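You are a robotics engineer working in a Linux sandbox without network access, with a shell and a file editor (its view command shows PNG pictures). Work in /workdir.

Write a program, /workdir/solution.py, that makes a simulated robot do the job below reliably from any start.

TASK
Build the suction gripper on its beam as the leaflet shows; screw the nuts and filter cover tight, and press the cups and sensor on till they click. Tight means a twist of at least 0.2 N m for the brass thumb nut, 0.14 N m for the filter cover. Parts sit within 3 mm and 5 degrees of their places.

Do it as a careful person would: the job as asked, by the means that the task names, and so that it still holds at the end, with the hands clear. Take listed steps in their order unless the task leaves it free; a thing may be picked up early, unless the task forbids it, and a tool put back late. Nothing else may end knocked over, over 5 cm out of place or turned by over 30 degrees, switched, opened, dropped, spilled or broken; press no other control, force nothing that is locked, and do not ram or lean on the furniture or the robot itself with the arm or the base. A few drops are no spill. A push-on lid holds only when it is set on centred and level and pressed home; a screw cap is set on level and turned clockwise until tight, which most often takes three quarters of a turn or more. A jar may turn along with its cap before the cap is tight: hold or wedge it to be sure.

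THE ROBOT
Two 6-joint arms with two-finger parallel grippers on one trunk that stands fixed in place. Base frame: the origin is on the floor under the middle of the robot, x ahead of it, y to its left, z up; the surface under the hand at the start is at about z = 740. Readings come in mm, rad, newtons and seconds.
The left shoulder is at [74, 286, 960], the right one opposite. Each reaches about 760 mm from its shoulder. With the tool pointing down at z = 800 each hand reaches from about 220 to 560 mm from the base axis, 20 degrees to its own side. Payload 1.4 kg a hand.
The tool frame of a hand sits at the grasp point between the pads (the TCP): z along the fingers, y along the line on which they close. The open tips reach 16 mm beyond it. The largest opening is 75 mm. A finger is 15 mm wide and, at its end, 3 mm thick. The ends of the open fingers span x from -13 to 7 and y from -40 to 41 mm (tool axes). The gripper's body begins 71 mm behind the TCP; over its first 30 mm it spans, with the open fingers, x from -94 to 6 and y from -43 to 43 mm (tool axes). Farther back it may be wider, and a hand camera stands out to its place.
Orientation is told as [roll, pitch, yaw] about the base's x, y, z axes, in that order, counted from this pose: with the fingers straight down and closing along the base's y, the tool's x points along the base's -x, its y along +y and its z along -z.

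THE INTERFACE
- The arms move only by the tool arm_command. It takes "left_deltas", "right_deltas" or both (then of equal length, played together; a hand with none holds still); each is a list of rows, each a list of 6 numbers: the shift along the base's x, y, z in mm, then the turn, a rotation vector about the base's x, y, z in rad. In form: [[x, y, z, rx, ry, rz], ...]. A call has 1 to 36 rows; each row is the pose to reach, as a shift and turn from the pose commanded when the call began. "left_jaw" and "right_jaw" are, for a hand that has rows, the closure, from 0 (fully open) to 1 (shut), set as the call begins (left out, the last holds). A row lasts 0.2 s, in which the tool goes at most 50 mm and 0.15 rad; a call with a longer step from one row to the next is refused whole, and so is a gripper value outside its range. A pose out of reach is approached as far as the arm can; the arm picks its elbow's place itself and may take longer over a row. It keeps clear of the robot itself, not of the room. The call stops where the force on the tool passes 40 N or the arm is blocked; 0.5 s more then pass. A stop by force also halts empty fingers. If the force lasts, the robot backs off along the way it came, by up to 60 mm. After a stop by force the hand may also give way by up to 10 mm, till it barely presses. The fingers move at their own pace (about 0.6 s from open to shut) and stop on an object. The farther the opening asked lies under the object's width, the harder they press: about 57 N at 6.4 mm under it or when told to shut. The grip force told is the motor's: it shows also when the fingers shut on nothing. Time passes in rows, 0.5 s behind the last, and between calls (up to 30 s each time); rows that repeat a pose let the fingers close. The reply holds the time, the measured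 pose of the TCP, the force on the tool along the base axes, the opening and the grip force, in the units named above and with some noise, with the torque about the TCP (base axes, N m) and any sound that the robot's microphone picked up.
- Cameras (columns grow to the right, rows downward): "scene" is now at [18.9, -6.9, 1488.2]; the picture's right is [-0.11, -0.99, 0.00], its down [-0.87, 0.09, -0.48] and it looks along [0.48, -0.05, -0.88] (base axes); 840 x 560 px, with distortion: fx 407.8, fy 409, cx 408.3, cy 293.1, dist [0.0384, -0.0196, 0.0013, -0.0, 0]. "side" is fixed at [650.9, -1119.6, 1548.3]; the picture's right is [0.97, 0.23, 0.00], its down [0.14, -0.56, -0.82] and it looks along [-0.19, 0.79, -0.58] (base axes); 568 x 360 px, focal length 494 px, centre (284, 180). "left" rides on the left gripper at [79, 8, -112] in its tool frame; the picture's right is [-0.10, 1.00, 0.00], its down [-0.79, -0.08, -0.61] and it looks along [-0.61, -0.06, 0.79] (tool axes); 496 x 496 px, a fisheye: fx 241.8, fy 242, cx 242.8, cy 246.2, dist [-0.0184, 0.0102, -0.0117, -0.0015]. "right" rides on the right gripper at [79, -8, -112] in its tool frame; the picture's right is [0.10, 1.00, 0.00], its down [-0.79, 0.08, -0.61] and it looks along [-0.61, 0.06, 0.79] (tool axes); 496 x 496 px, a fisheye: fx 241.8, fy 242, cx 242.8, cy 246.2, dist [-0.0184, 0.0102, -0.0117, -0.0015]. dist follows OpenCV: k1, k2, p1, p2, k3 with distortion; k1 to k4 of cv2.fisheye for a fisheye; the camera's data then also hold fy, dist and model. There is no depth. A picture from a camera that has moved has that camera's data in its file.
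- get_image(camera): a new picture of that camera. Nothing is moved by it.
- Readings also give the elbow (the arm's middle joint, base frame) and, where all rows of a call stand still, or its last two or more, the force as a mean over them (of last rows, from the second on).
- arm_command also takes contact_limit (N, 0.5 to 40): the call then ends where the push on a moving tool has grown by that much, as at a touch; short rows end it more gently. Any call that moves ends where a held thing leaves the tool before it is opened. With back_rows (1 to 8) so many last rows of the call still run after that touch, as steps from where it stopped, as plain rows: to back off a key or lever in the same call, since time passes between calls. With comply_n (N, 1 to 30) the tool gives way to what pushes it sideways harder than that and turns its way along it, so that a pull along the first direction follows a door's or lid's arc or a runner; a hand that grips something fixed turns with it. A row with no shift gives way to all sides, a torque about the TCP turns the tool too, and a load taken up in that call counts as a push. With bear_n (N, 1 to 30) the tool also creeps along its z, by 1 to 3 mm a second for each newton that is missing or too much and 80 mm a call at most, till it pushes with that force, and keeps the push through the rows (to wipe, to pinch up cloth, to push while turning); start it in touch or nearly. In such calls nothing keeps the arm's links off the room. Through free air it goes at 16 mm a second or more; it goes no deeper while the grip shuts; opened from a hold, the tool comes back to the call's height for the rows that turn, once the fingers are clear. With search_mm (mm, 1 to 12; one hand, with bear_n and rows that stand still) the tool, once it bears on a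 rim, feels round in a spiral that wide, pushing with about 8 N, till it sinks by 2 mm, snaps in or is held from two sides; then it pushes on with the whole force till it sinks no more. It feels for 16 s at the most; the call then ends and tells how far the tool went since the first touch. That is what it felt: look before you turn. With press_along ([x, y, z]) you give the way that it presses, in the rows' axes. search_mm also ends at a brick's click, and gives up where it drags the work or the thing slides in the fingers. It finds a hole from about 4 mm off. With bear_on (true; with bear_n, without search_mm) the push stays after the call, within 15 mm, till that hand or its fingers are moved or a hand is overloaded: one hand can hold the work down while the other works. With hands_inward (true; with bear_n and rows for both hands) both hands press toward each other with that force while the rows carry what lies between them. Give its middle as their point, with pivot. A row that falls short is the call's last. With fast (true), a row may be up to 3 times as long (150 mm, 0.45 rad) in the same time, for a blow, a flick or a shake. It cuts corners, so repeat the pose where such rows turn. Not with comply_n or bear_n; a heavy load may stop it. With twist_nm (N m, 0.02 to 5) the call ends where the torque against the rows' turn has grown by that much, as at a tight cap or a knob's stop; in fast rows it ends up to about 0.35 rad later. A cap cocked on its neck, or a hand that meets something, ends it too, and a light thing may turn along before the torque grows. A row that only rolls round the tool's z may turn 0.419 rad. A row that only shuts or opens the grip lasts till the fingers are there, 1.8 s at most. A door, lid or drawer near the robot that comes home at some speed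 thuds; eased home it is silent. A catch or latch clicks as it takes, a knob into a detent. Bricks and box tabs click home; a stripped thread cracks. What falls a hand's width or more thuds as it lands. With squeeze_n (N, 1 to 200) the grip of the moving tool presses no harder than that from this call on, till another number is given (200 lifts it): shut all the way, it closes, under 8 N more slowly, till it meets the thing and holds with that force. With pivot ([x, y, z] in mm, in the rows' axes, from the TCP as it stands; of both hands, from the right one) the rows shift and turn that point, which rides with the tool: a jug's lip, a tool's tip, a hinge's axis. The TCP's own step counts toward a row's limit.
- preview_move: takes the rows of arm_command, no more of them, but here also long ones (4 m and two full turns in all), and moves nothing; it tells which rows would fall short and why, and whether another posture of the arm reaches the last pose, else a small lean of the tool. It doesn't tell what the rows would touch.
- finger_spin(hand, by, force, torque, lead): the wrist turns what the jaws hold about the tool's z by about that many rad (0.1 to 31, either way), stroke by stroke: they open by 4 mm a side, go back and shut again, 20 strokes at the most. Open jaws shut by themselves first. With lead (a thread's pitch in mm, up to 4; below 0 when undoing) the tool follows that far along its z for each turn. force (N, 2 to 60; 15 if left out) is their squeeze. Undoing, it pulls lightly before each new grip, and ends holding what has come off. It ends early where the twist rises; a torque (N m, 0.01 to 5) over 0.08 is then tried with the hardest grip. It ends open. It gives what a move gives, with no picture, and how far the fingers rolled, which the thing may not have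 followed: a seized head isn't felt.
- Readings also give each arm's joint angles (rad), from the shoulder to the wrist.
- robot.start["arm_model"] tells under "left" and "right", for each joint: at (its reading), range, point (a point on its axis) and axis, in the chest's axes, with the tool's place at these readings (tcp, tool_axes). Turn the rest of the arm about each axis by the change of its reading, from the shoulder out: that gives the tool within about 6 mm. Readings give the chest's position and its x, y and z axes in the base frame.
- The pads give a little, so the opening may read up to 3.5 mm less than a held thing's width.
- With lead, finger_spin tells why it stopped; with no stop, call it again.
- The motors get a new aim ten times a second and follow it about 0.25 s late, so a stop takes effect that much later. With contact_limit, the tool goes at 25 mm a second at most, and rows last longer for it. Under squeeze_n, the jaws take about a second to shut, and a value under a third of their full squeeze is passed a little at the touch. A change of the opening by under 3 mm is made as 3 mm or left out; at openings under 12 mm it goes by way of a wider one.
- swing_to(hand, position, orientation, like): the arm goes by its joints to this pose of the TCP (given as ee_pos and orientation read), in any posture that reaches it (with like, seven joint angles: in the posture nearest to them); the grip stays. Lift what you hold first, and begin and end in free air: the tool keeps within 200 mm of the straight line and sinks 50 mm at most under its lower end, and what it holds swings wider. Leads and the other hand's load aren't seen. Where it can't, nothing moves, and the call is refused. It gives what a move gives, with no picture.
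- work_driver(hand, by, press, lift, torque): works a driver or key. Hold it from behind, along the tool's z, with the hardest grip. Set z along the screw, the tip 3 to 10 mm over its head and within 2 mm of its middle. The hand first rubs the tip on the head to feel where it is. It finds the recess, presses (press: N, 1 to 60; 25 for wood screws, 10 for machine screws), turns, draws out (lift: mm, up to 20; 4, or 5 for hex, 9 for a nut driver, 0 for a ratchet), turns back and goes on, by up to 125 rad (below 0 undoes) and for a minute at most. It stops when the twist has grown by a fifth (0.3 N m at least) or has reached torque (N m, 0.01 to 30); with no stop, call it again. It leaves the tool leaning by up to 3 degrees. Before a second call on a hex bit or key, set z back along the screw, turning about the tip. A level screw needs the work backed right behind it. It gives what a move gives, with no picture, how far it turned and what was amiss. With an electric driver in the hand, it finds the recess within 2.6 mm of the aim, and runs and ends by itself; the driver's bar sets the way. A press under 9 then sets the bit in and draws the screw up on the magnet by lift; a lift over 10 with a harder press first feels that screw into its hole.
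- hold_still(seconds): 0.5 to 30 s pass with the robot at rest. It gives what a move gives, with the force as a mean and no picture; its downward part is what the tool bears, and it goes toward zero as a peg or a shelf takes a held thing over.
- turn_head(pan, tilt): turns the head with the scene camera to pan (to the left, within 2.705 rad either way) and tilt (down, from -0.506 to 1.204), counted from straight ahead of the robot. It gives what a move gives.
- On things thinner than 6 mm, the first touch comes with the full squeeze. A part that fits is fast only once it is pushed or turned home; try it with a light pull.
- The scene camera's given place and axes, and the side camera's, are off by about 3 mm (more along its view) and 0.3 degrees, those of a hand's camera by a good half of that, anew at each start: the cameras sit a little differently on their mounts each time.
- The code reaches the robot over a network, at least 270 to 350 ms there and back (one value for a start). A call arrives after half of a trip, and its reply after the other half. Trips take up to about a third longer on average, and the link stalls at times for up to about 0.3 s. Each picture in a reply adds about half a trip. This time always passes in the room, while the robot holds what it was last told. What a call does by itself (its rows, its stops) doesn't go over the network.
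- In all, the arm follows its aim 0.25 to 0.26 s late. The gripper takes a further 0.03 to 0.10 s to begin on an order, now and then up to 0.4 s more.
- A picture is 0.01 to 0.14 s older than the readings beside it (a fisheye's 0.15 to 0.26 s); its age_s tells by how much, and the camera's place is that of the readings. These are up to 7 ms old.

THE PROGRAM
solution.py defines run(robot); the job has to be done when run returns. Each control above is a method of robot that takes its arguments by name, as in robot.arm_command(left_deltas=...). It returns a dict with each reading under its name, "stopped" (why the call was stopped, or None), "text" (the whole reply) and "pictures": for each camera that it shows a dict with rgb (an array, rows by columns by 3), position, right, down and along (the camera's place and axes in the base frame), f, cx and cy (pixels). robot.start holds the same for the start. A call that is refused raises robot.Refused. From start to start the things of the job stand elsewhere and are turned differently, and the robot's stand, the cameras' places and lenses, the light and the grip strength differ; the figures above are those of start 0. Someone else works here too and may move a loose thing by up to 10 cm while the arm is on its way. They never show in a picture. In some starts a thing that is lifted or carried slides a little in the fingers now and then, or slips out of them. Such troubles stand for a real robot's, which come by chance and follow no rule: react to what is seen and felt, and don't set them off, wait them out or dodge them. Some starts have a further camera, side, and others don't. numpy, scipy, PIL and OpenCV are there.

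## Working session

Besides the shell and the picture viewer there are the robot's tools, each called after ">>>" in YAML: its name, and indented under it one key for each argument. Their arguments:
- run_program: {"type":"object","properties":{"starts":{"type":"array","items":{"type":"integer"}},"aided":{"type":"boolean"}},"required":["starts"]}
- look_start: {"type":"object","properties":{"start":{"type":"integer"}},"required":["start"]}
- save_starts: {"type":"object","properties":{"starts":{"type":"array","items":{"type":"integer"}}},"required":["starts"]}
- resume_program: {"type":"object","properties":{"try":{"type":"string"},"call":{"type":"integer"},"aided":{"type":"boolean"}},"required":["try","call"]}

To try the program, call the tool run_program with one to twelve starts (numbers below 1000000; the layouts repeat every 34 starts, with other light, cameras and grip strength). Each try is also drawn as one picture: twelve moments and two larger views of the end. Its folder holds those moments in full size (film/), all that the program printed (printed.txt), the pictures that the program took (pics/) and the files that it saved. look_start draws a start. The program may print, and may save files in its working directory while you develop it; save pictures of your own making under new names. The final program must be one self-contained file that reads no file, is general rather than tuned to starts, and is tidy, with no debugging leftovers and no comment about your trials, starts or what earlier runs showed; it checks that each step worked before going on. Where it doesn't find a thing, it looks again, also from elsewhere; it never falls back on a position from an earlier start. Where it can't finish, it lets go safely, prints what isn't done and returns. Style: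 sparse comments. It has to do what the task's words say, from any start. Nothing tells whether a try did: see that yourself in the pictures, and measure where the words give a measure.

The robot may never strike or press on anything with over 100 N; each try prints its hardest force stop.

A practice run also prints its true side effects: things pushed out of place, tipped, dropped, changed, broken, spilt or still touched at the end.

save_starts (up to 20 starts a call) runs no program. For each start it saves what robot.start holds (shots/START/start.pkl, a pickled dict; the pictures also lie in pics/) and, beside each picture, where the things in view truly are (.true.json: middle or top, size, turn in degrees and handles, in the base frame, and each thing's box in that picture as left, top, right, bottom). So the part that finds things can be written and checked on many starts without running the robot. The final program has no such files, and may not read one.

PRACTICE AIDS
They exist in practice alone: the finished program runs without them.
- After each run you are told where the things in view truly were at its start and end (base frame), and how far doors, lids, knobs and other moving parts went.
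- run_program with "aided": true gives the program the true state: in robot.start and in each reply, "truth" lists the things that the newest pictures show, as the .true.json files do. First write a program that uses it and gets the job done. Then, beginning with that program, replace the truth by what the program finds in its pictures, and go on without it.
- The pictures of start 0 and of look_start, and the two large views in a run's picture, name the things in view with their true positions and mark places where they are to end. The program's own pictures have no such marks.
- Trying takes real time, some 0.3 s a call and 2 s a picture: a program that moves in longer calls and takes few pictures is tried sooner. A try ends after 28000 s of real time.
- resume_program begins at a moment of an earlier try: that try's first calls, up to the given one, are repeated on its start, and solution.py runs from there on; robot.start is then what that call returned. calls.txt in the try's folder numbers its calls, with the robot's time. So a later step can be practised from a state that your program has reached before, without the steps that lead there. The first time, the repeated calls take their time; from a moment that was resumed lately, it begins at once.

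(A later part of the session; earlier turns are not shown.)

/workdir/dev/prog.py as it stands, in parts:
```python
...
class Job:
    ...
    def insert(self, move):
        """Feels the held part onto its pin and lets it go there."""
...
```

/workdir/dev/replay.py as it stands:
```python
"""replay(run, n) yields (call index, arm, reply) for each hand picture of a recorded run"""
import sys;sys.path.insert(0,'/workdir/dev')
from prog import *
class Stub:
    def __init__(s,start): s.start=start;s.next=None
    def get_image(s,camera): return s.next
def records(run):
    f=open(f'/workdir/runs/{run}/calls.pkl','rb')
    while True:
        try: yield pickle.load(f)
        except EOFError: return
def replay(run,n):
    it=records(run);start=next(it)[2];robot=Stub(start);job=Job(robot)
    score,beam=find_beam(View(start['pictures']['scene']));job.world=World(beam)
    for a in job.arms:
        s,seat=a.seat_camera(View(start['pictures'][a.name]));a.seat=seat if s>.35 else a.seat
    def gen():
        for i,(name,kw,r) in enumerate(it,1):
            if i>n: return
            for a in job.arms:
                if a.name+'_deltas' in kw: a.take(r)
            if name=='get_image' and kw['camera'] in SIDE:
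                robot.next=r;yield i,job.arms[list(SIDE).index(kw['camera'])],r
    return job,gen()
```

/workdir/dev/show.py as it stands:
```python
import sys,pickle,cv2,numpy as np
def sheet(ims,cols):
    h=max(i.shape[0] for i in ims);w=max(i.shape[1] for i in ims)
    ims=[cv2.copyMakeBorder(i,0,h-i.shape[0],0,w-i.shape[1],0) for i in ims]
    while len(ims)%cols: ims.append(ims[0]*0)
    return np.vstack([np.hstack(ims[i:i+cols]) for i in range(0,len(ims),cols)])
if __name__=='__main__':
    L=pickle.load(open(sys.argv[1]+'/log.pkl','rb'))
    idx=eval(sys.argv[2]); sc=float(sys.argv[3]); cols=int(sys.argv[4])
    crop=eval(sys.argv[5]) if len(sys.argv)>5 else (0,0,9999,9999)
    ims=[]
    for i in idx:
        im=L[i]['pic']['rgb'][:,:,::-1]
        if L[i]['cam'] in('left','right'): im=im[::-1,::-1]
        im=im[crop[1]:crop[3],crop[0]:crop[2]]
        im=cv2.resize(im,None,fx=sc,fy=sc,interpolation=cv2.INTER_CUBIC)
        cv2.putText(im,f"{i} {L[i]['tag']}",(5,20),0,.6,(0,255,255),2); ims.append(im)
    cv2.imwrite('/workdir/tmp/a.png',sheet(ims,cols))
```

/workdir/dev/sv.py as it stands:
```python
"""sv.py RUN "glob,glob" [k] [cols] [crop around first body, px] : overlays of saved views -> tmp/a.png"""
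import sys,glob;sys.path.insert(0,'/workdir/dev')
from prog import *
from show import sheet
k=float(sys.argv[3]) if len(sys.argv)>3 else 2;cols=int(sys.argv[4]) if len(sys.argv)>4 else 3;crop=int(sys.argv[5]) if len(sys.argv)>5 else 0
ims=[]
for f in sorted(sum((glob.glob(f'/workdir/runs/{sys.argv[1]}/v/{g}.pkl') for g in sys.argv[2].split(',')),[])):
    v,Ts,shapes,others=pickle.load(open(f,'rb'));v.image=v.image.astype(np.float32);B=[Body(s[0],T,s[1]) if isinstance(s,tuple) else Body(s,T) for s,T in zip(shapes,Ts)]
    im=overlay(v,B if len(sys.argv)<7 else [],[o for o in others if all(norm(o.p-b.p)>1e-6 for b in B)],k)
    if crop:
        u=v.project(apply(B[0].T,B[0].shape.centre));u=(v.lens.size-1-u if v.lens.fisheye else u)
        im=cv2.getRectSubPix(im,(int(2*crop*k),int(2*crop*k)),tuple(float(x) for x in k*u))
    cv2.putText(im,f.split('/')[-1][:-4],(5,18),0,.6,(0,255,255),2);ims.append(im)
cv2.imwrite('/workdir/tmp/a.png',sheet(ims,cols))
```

```bash
cd /workdir; grep -v -E "  pin |look |held " runs/035_start5/log.txt | sed -n '/350 /,$p' | grep -E "TAP|examine|measure|blob|absent|TROUBLE|closed|slid" | cut -c1-210 | head -40; echo; tail -12 runs/035_start5/log.txt | cut -c1-200; echo; sed -n 222,256p runs/035_start7/log.txt | cut -c1-230
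```

```text
 350  712.7 examine cup 0.59 [-0.04  0.34  5.33 -4.22  7.8   0.03]
 350  712.7 TROUBLE Trouble('the cup does not sit on its seat')
 362  736.7 closed 20.3 1.7 [([402.0, -148.0, 752.0], 2, 153.0, [740.0, 764.0])]
 368  747.2   slid? 0.78 61 [-0.13  0.54  1.37 -1.84  4.97 -0.02]
 380  765.4   slid? 0.31 60 [-0.03  0.02  0.24 -0.32  0.82  0.  ]
 380  765.4    absent? cup [ 562.21 -107.16  833.94] 0.3 58.0 1.0
 386  776.5   slid? 0.36 49 [ 0.31 -0.03  2.96 -1.62  4.02 -0.06]
 386  776.5    absent? cup [ 556.65 -109.13  836.12] 0.13 61.0 1.0
 388  778.9   slid? 0.4 48 [ 0.01  0.54  3.65 -2.42  5.03 -0.04]
 388  778.9    absent? cup [ 556.83 -109.03  835.38] 0.19 60.0 1.0
 388  778.9 TAP [0. 0.] [3.43 0.39] [ 4.59  0.41 10.76] [-0.87  0.17] [([545.0, -112.0, 829.0], 20, 107.0, [814.0, 843.0])]
 395  788.5   slid? 0.35 71 [-0.52  1.59  1.73 -0.23 -0.9   0.01]
 395  788.5    absent? cup [ 554.47 -110.2   835.29] 0.17 62.0 1.0
 401  796.6   slid? 0.53 58 [-0.01  1.02  8.19  2.09 -4.48  0.21]
 407  804.8   slid? 0.2 56 [-0.04  0.13  2.51  2.62 -6.48  0.39]
 407  804.8    absent? cup [ 552.78 -109.9   836.73] 0.09 58.0 0.0
 407  804.8 TROUBLE Trouble('the cup is not in the fingers')
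 415  823.0   blob ['cup'] [ 565.   -140.22] 0.87 0.09 ('cup', array([ 565.1, -139.9,  749.3]), 83)
 415  823.0   blob ['cup'] [ 541.79 -141.07] 0.51 0.05 ('cup', array([ 540. , -139.2,  751.5]), 0)
 444  885.9   blob ['cup'] [ 567.7  -140.82] 0.86 0.43 ('cup', array([ 573.1, -140.4,  750.6]), 86)
 444  885.9   blob ['cup'] [ 543.06 -141.11] 0.6 0.18 ('cup', array([ 547. , -143.3,  751.5]), 180)
 451  902.6 closed 20.3 1.5 [([333.0, -341.0, 751.0], 0, 123.0, [740.0, 763.0])]
 464  922.0   slid? 0.6 76 [ 0.32  0.37  0.5   2.66 -5.97  0.01]
 464  922.0 TAP [0. 0.] [-0.06  0.2 ] [1.18 0.71 6.49] [-6.31  0.02] [([547.0, -112.0, 832.0], 6, 153.0, [819.0, 845.0])]
 473  933.7   slid? 0.7 38 [ 0.09 -0.   -0.12  1.63 -2.97  0.08]
 473  933.7 TAP [0.62 0.  ] [ 0.76 -0.21] [0.41 0.06 3.02] [-8.89 -0.31] [([547.0, -112.0, 829.0], 12, 155.0, [815.0, 843.0])]
 480  943.7   slid? 0.53 75 [-0.93 -0.44  1.42  1.24 -1.57  0.13]
 483  947.4   slid? 0.51 67 [-0.26 -0.15  0.32  0.38  0.    0.1 ]
 485  949.8 TAP [-0.29  0.44] [-0.13  0.33] [0.4  0.49 9.03] [-10.98  -1.11] [([547.0, -111.0, 833.0], 12, 154.0, [819.0, 847.0])]
 493  960.6   slid? 0.47 67 [ 0.1  -0.34  1.2   0.92 -2.43 -0.03]
 496  964.2   slid? 0.53 67 [-0.14  0.02  0.14 -0.53  0.54 -0.07]
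 498  966.5   slid? 0.55 68 [-0.05 -0.04  0.02 -0.28  0.06 -0.05]
 498  966.5 TAP [1.44 0.09] [ 1.06 -0.02] [ 1.55 -0.07  9.24] [-11.01  -0.8 ] [([549.0, -111.0, 834.0], 12, 154.0, [820.0, 848.0])]
 503  973.2   slid? 0.48 70 [-0.13 -0.11  0.22  0.3  -0.83 -0.01]
 506  976.9   slid? 0.5 69 [ 0.1  -0.1   0.1   0.36 -0.7   0.02]
 510  982.0   slid? 0.48 70 [-0.24 -0.01  0.21  0.15 -0.27  0.01]
 512  984.4   slid? 0.51 71 [-0.12 -0.08  0.14  0.16 -0.54 -0.02]
 512  984.4 TAP [ 0.1  -0.23] [-0.54  0.13] [-0.28  0.17  8.7 ] [-11.09  -0.78] [([547.0, -112.0, 833.0], 13, 154.0, [819.0, 847.0])]
 518  992.5   slid? 0.53 64 [-0.1  -0.02 -0.02 -0.51  0.72 -0.04]
 520  995.0 TAP [ 0.51 -0.39] [ 0.71 -0.52] [ 1.72 -0.35  9.96] [-11.13  -0.63] [([549.0, -112.0, 834.0], 12, 154.0, [820.0, 848.0])]

 584 1079.4   held cup 0.6 51 [ 0.14  0.05 -0.1   0.21 -0.38  0.01] 20.5
 584 1079.4   pin 0.0 0 [0. 0. 0.]
 584 1079.4 TAP [ 0.56 -0.35] [ 0.2  -0.24] [-0.41  0.02  5.48] [-6.64 -2.39] [([547.0, -112.0, 830.0], 8, 166.0, [817.0, 843.0])]
 588 1085.4 look right 0.76 [ 0.49  0.12  0.74  0.08 -0.24  0.  ]
 588 1085.4   measure cup 0.77 98 [-0.15  0.15  1.57 -0.69  0.18 -0.  ]
 588 1085.4 checkpoint cpu 44
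 588 1085.4 TROUBLE Trouble('no hand reaches there')
 590 1089.8 checkpoint cpu 44
 590 1089.8 TROUBLE Trouble('no hand reaches there')
 592 1093.6 checkpoint cpu 44
 592 1093.6 TROUBLE Trouble('no hand reaches there')
 592 1093.6 END real min 22.25

 276  605.0 hover [-1.88  0.55] [-2.24  0.6 ] [-1.51  0.6  10.52] [-20.79   0.79] [([591.0, -163.0, 835.0], 22, 52.0, [819.0, 852.0])]
 277  607.1 dipped [-3.18  0.61  6.53] [-4.5   0.59  2.  ]
 278  607.1 look right 0.71 [ 0.11  0.04  0.02  0.02 -0.04 -0.03]
 278  607.1   held cup 0.46 69 [-0.11  0.   -0.08 -0.02 -0.35 -0.1 ] 20.5
 278  607.1   slid? 0.54 69 [-0.3  -0.02  0.58  0.32 -2.39 -0.17]
 278  607.1   pin 0.0 0 [0. 0. 0.]
 278  607.1 TAP [-1.88  0.55] [-2.24  0.6 ] [-3.07  0.59  6.48] [-20.65   0.93] [([590.0, -163.0, 831.0], 24, 52.0, [815.0, 848.0])]
 287  631.4   search 0.08 863 0.61 884 [-6.86 -1.72 -1.68 -0.37 -0.29 -0.08]
 287  631.4 look right 0.64 [8.41 2.29 1.78 0.43 0.97 0.17]
 287  631.4   held cup 0.01 54 [ 0.    0.01  0.02  0.   -0.    0.  ] 20.5
 287  631.4   slid? 0.32 69 [ 0.73 -0.33  3.98 -2.94 10.69  0.33]
 287  631.4    absent? cup [ 556.54 -166.22  808.27] 0.01 54.0 1.0
 287  631.4 TROUBLE Trouble('the cup is not in the fingers')
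 289  637.8 checkpoint cpu 27
 292  643.6 look right 0.63 [-2.69 -1.8   0.71 -0.36  0.21 -0.04]
 294  648.6   search 0.57 873 0.57 873 [0. 0. 0. 0. 0. 0.]
 294  648.6 look right 0.57 [-1.75 -1.43  0.32 -0.2  -0.09 -0.04]
 296  656.0 look right 0.66 [ 0.17 -1.95  0.47 -0.24 -0.28 -0.44]
 296  656.0   blob ['cup'] [ 426.23 -201.3 ] 0.89 0.63 ('cup', array([ 426.6, -201.3,  751.5]), 180)
 296  656.0 =====   0.2 cup       at [ 369. -289.] tilt 0 right h((0, 0, 13), None, 0) o39 pick(0,25) -> SEAT [ 594. -163.] (15,25)
 298  661.0 look right 0.73 [ 0.04  0.15  0.34  0.15 -0.2   0.08]
 298  661.0   refit cup 0.69 176 [1.86 0.86 0.43 0.   0.   0.  ] [ 368.82 -288.82  751.53]
 300  664.4 look right 0.73 [-0.55 -0.08 -0.11 -0.09  0.17  0.02]
 300  664.4   refit cup 0.53 113 [0.35 1.82 0.23 0.   0.   0.  ] [ 370.68 -287.97  751.95]
 307  690.9 at grasp [-52.03 -20.69  -2.63  -0.95  13.13  -1.29]
 308  692.0    ! stopped=stopped in row 2 (right hand): the force on the tool passed its limit at 40 N (the readings are from after the stop); the commanded pose is now the measured one stopped in row 2 (right hand)=the force on t
 314  701.8 closed 20.8 0.0 [([371.0, -286.0, 751.0], 0, 32.0, [740.0, 763.0])]
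 317  707.9 look right 0.7 [-1.62  1.1  -0.77  0.06  0.32  0.33]
 317  707.9   held cup 0.13 142 [ 0.05 -0.12  0.01  0.09  0.06 -0.  ] 20.8
 317  707.9   slid? 0.19 134 [ 0.59 -1.09  0.36  1.25 -3.68  0.  ]
 317  707.9    absent? cup [ 589.31 -160.39  851.85] 0.13 142.99 0.0
 317  707.9 TROUBLE Trouble('the cup is not in the fingers')
 319  713.1 checkpoint cpu 29
 321  715.4 look right 0.65 [-1.24 -0.03 -1.15 -0.1  -0.03 -0.17]
 323  719.8 look right 0.62 [-0.38  1.61  0.54  0.22 -0.3   0.11]
```

```bash
cd /workdir; cat tmp/j1.py; python3 tmp/j1.py 035_start7 294 310; grep -E "^ (278|279|28[0-9]) " runs/035_start7/log.txt | cut -c1-260; python3 dev/sv.py 035_start7 "030*" 2 2 0 raw
```

```text
import sys;sys.path.insert(0,'/workdir/dev')
from replay import *
run,a,b=sys.argv[1],int(sys.argv[2]),int(sys.argv[3])
q={}
for i,(name,kw,r) in enumerate(records(run)):
    if i>b: break
    if name=='get_image' and i>=a: print(i,'pic')
    for h in SIDE:
        if h+'_deltas' in kw:
            n=np.delete(r[h+'_joint angles'],2)
            if i>=a:
                rows=np.array(kw[h+'_deltas']);T=forward(h,q[h])
                dq=[inverse(h,twist(x,T[:3,3])@T)-inverse(h,T) for x in rows]
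                kick=dq[1]-dq[0] if len(rows)==3 and kw.get('fast') else dq[-1]
                p=[forward(h,x)@np.r_[0,0,16,1] for x in (q[h],n)];d=(p[1]-p[0])[:3]@rz(yaw_of(T))
                print(i,len(rows),'F' if kw.get('fast') else ' ',np.round(1e3*kick).astype(int),'dq',np.round(1e3*(n-q[h])).astype(int),d.round(1),np.round(r[h+'_contact_force']).astype(int),r[h+'_opening'])
            q[h]=n
294 pic
295 29   [ -10  -91  165 -164  431 2065] dq [  -4  -33   51  -50  475 2061] [-11.7  -8.3   2.2] [-3  0 -1] 75.0
296 pic
297 14   [ -254  -598  1321  -870  -219 -1033] dq [ -258  -580  1284  -840  -259 -1030] [ -50.4 -205.9  -69.8] [0 0 1] 39.1
298 pic
299 10   [  15  119   22 -138   13   17] dq [  0  98  16 -38  27  12] [-17.9  -4.1 -26.9] [-3 -3 14] 38.8
300 pic
301 16   [ 12  43   7 -53   0   9] dq [ 3  4 -4  5  8 11] [-0.3 -0.2 -0.4] [-6 -6 27] 38.4
302 14   [2 0 1 0 0 1] dq [ 6 -4  4 -5  9  5] [0.3 0.1 0.4] [-6 -4 28] 38.4
303 14   [ 1  0  0 -1  0  1] dq [ 1  0  0 -2  3  2] [ 0.5 -0.2  0. ] [-6 -5 28] 38.4
304 14   [1 0 0 0 0 0] dq [-1 -2  3 -4 -3 -4] [0.1 0.1 0. ] [-6 -5 27] 38.8
305 14   [1 0 0 0 0 0] dq [ 1 -3  4 -5  2  4] [0.1 0.1 0.1] [-5 -5 28] 38.4
306 14   [1 0 0 0 0 0] dq [-1  2  0 -2 -5 -2] [ 0.1  0.6 -0.5] [-5 -5 27] 38.4
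307 14   [0 0 0 0 0 0] dq [ 1 -4  7 -7  3  0] [-0.6 -0.3 -0. ] [-8 -5 29] 38.4
308 7   [-69  38 -11 203  18 -51] dq [  9   0   0   0 -17   0] [-0.1  5.4 -0. ] [1 1 4] 20.8
309 3   [ 0 -3 -2 -1  0  0] dq [ 2 -1 -2  2 -7  2] [0.6 1.9 0.5] [-1  1  2] 27.6
310 5   [ 2 -1 -2  2 -7  2] dq [ 1  0  2 -2  1  0] [-0.4  0.1 -0.3] [1 0 0] 20.8
 278  607.1 look right 0.71 [ 0.11  0.04  0.02  0.02 -0.04 -0.03]
 278  607.1   held cup 0.46 69 [-0.11  0.   -0.08 -0.02 -0.35 -0.1 ] 20.5
 278  607.1   slid? 0.54 69 [-0.3  -0.02  0.58  0.32 -2.39 -0.17]
 278  607.1   pin 0.0 0 [0. 0. 0.]
 278  607.1 TAP [-1.88  0.55] [-2.24  0.6 ] [-3.07  0.59  6.48] [-20.65   0.93] [([590.0, -163.0, 831.0], 24, 52.0, [815.0, 848.0])]
 287  631.4   search 0.08 863 0.61 884 [-6.86 -1.72 -1.68 -0.37 -0.29 -0.08]
 287  631.4 look right 0.64 [8.41 2.29 1.78 0.43 0.97 0.17]
 287  631.4   held cup 0.01 54 [ 0.    0.01  0.02  0.   -0.    0.  ] 20.5
 287  631.4   slid? 0.32 69 [ 0.73 -0.33  3.98 -2.94 10.69  0.33]
 287  631.4    absent? cup [ 556.54 -166.22  808.27] 0.01 54.0 1.0
 287  631.4 TROUBLE Trouble('the cup is not in the fingers')
 289  637.8 checkpoint cpu 27
```

View /workdir/tmp/a.png

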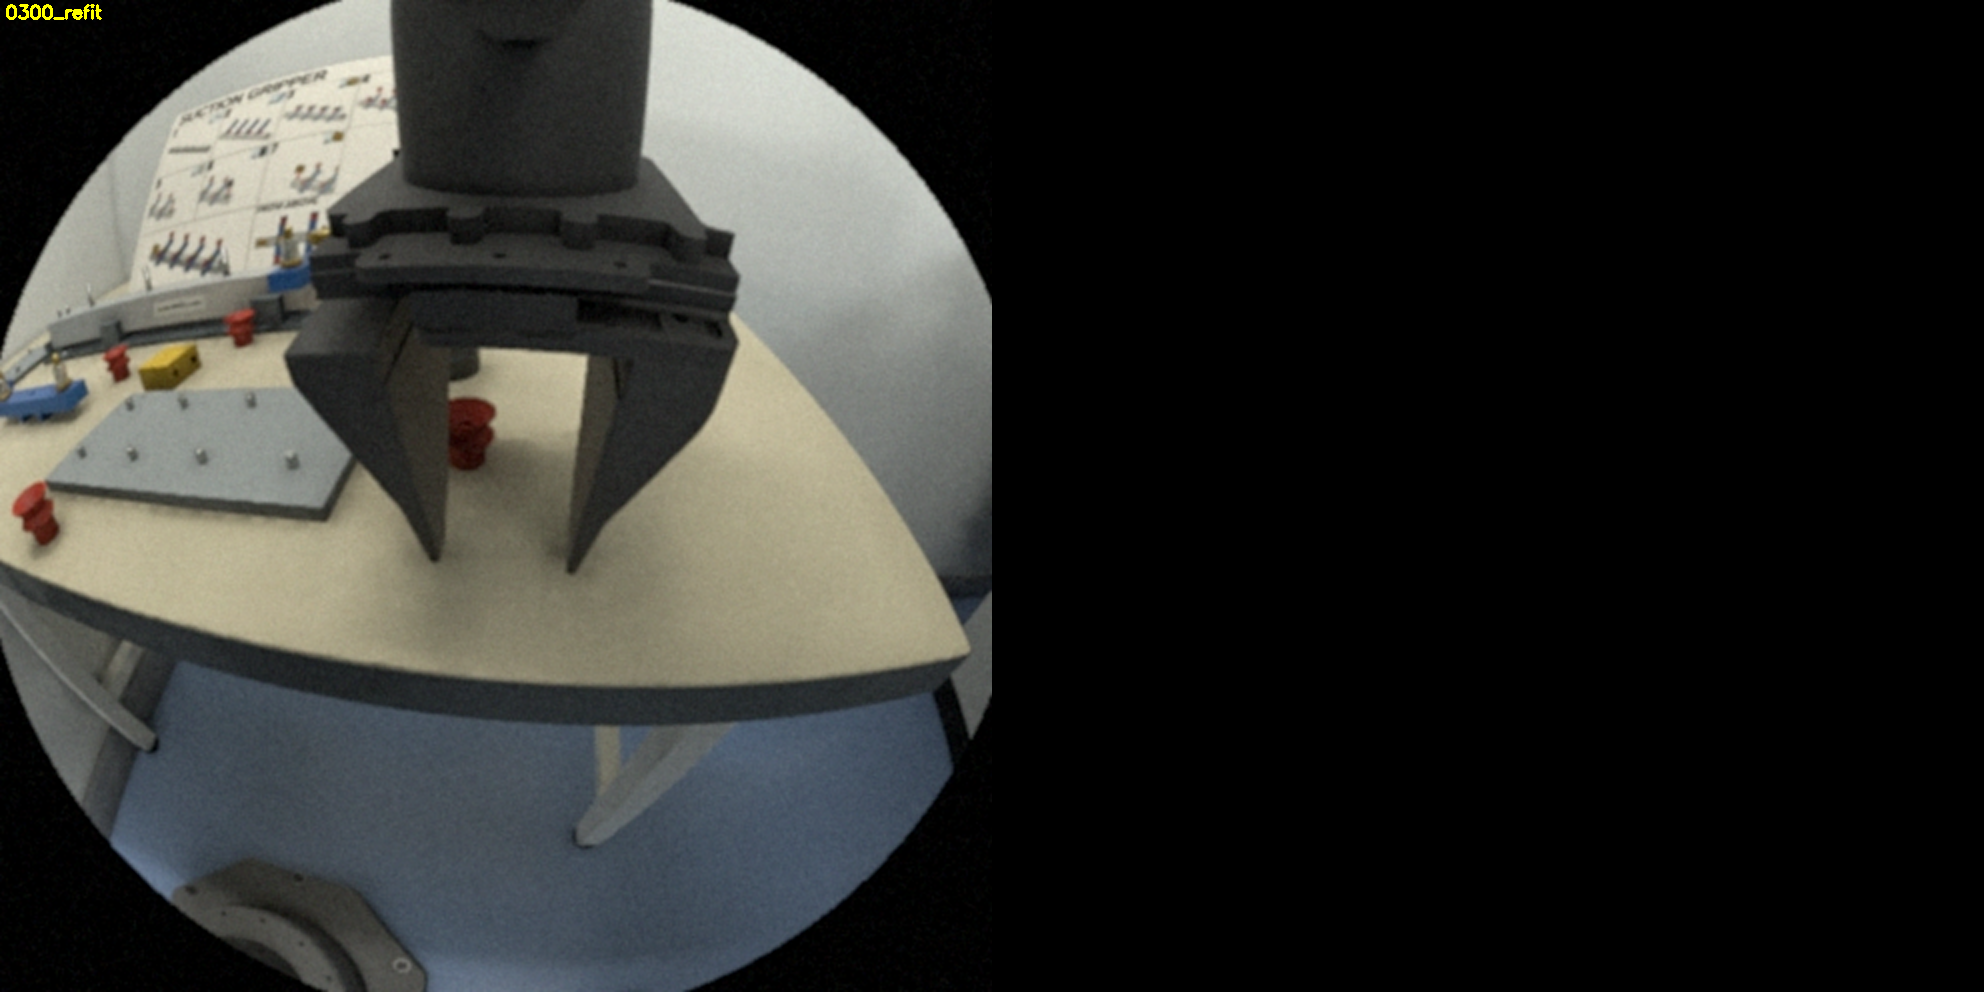

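```bash
cd /workdir; python3 tmp/j1.py 035_start7 277 295 | cut -c1-170; python3 - <<'E'
import sys;sys.path.insert(0,'/workdir/dev')
from replay import *
for i,(name,kw,r) in enumerate(records('035_start7')):
    if 279<=i<=289 and name=='arm_command': print(i,np.delete(r['right_joint angles'],2),[ (k,str(v)[:150]) for k,v in r.items() if v is not None and not k.startswith(('left_','right_','chest','head')) and k not in('t','text','pictures','truth','stops so far')])
E
```

```text
277 4   [ 0 53 -2  8 -2  4] dq [ 0  7  4 -2  0  0] [-1.5 -0.  -4.9] [-4 -1  2] 20.5
278 pic
279 4   [  0 -78 -27  12   0   0] dq [ 0  0 -9  2  0  0] [1.8 0.  2.6] [ 0  1 -2] 20.5
280 4   [ 0  5 -9  2  0  0] dq [  0   5 -21   5   0   0] [3.2 0.  3.3] [ 0  0 -3] 20.5
281 2   [  0  59 -42  15   0   0] dq [-1  0  0  2  0  0] [-0.5 -0.6 -0.1] [-2  0 -2] 20.5
282 3 F [ 0 73 -6  2 -1 40] dq [  1  25 -71  21   0   3] [8.3 0.7 6.8] [2 0 1] 20.5
283 23   [  -3  203 -312  518  -19  -21] dq [  -1  141 -276  321  -30  -19] [-41.3   3.7  -7.1] [3 1 1] 20.5
284 17   [ -2  -6  67 101   5  -5] dq [ -2 -66 200 -89   2  -1] [-11.5  -1.3 -16.7] [8 2 4] 20.5
285 15   [ 1  8 -2  7 -4 -1] dq [  2   3  23 -30  -2   0] [ 1.8  1.4 -7.3] [10  4  3] 20.5
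286 15   [ 2  2 -1  2 -3 -1] dq [ 1 -7 14 -9  2  0] [ 0.   0.2 -0. ] [6 3 0] 20.5
287 pic
288 3   [   3  -56  143 -288  -14    7] dq [  4  25 -47  23  -3   0] [ 1.4  2.6 -0.7] [9 3 4] 20.5
289 12   [  0 -82  42  35   0   2] dq [ -4 -95 126 115  -7   0] [-45.8   0.1  19.3] [-3  0  0] 20.5
290 10   [  0 -25  91  84  -7  -1] dq [  2  -3 104  88   1   0] [-47.9   1.2 -12.2] [-2 -1 -1] 20.5
291 10   [  13 -241  290 -362   41   20] dq [  11 -248  276 -344   51   15] [47.2 -3.6 33.6] [-2  0 -1] 75.0
292 pic
293 18   [   -9   -54    95   -15  -232 -1043] dq [   -7   -28    63    31  -253 -1045] [-0.6  5.3 -4.1] [0 0 0] 75.0
294 pic
295 29   [ -10  -91  165 -164  431 2065] dq [  -4  -33   51  -50  475 2061] [-11.7  -8.3   2.2] [-3  0 -1] 75.0
279 [0.24 1.15 0.64 1.01 1.57 0.01] [("right joints allow a turn about the tool's z of", '[2.094, -2.094]')]
280 [0.24 1.15 0.62 1.01 1.57 0.01] [("right joints allow a turn about the tool's z of", '[2.094, -2.094]')]
281 [0.24 1.15 0.62 1.02 1.57 0.01] [("right joints allow a turn about the tool's z of", '[2.094, -2.094]')]
282 [0.24 1.18 0.55 1.04 1.57 0.01] [("right joints allow a turn about the tool's z of", '[2.094, -2.094]')]
283 [ 0.24  1.32  0.28  1.36  1.54 -0.01] [("right joints allow a turn about the tool's z of", '[2.094, -2.094]')]
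284 [ 0.24  1.25  0.48  1.27  1.54 -0.01] [("right joints allow a turn about the tool's z of", '[2.094, -2.094]')]
285 [ 0.24  1.25  0.5   1.24  1.54 -0.01] [("right joints allow a turn about the tool's z of", '[2.094, -2.094]')]
286 [ 0.24  1.25  0.51  1.23  1.54 -0.01] [("right joints allow a turn about the tool's z of", '[0.0, -2.094]')]
288 [ 0.25  1.27  0.47  1.25  1.54 -0.01] [("right joints allow a turn about the tool's z of", '[2.094, -2.094]')]
289 [ 0.24  1.18  0.59  1.37  1.53 -0.01] [("right joints allow a turn about the tool's z of", '[2.094, -2.094]')]
```

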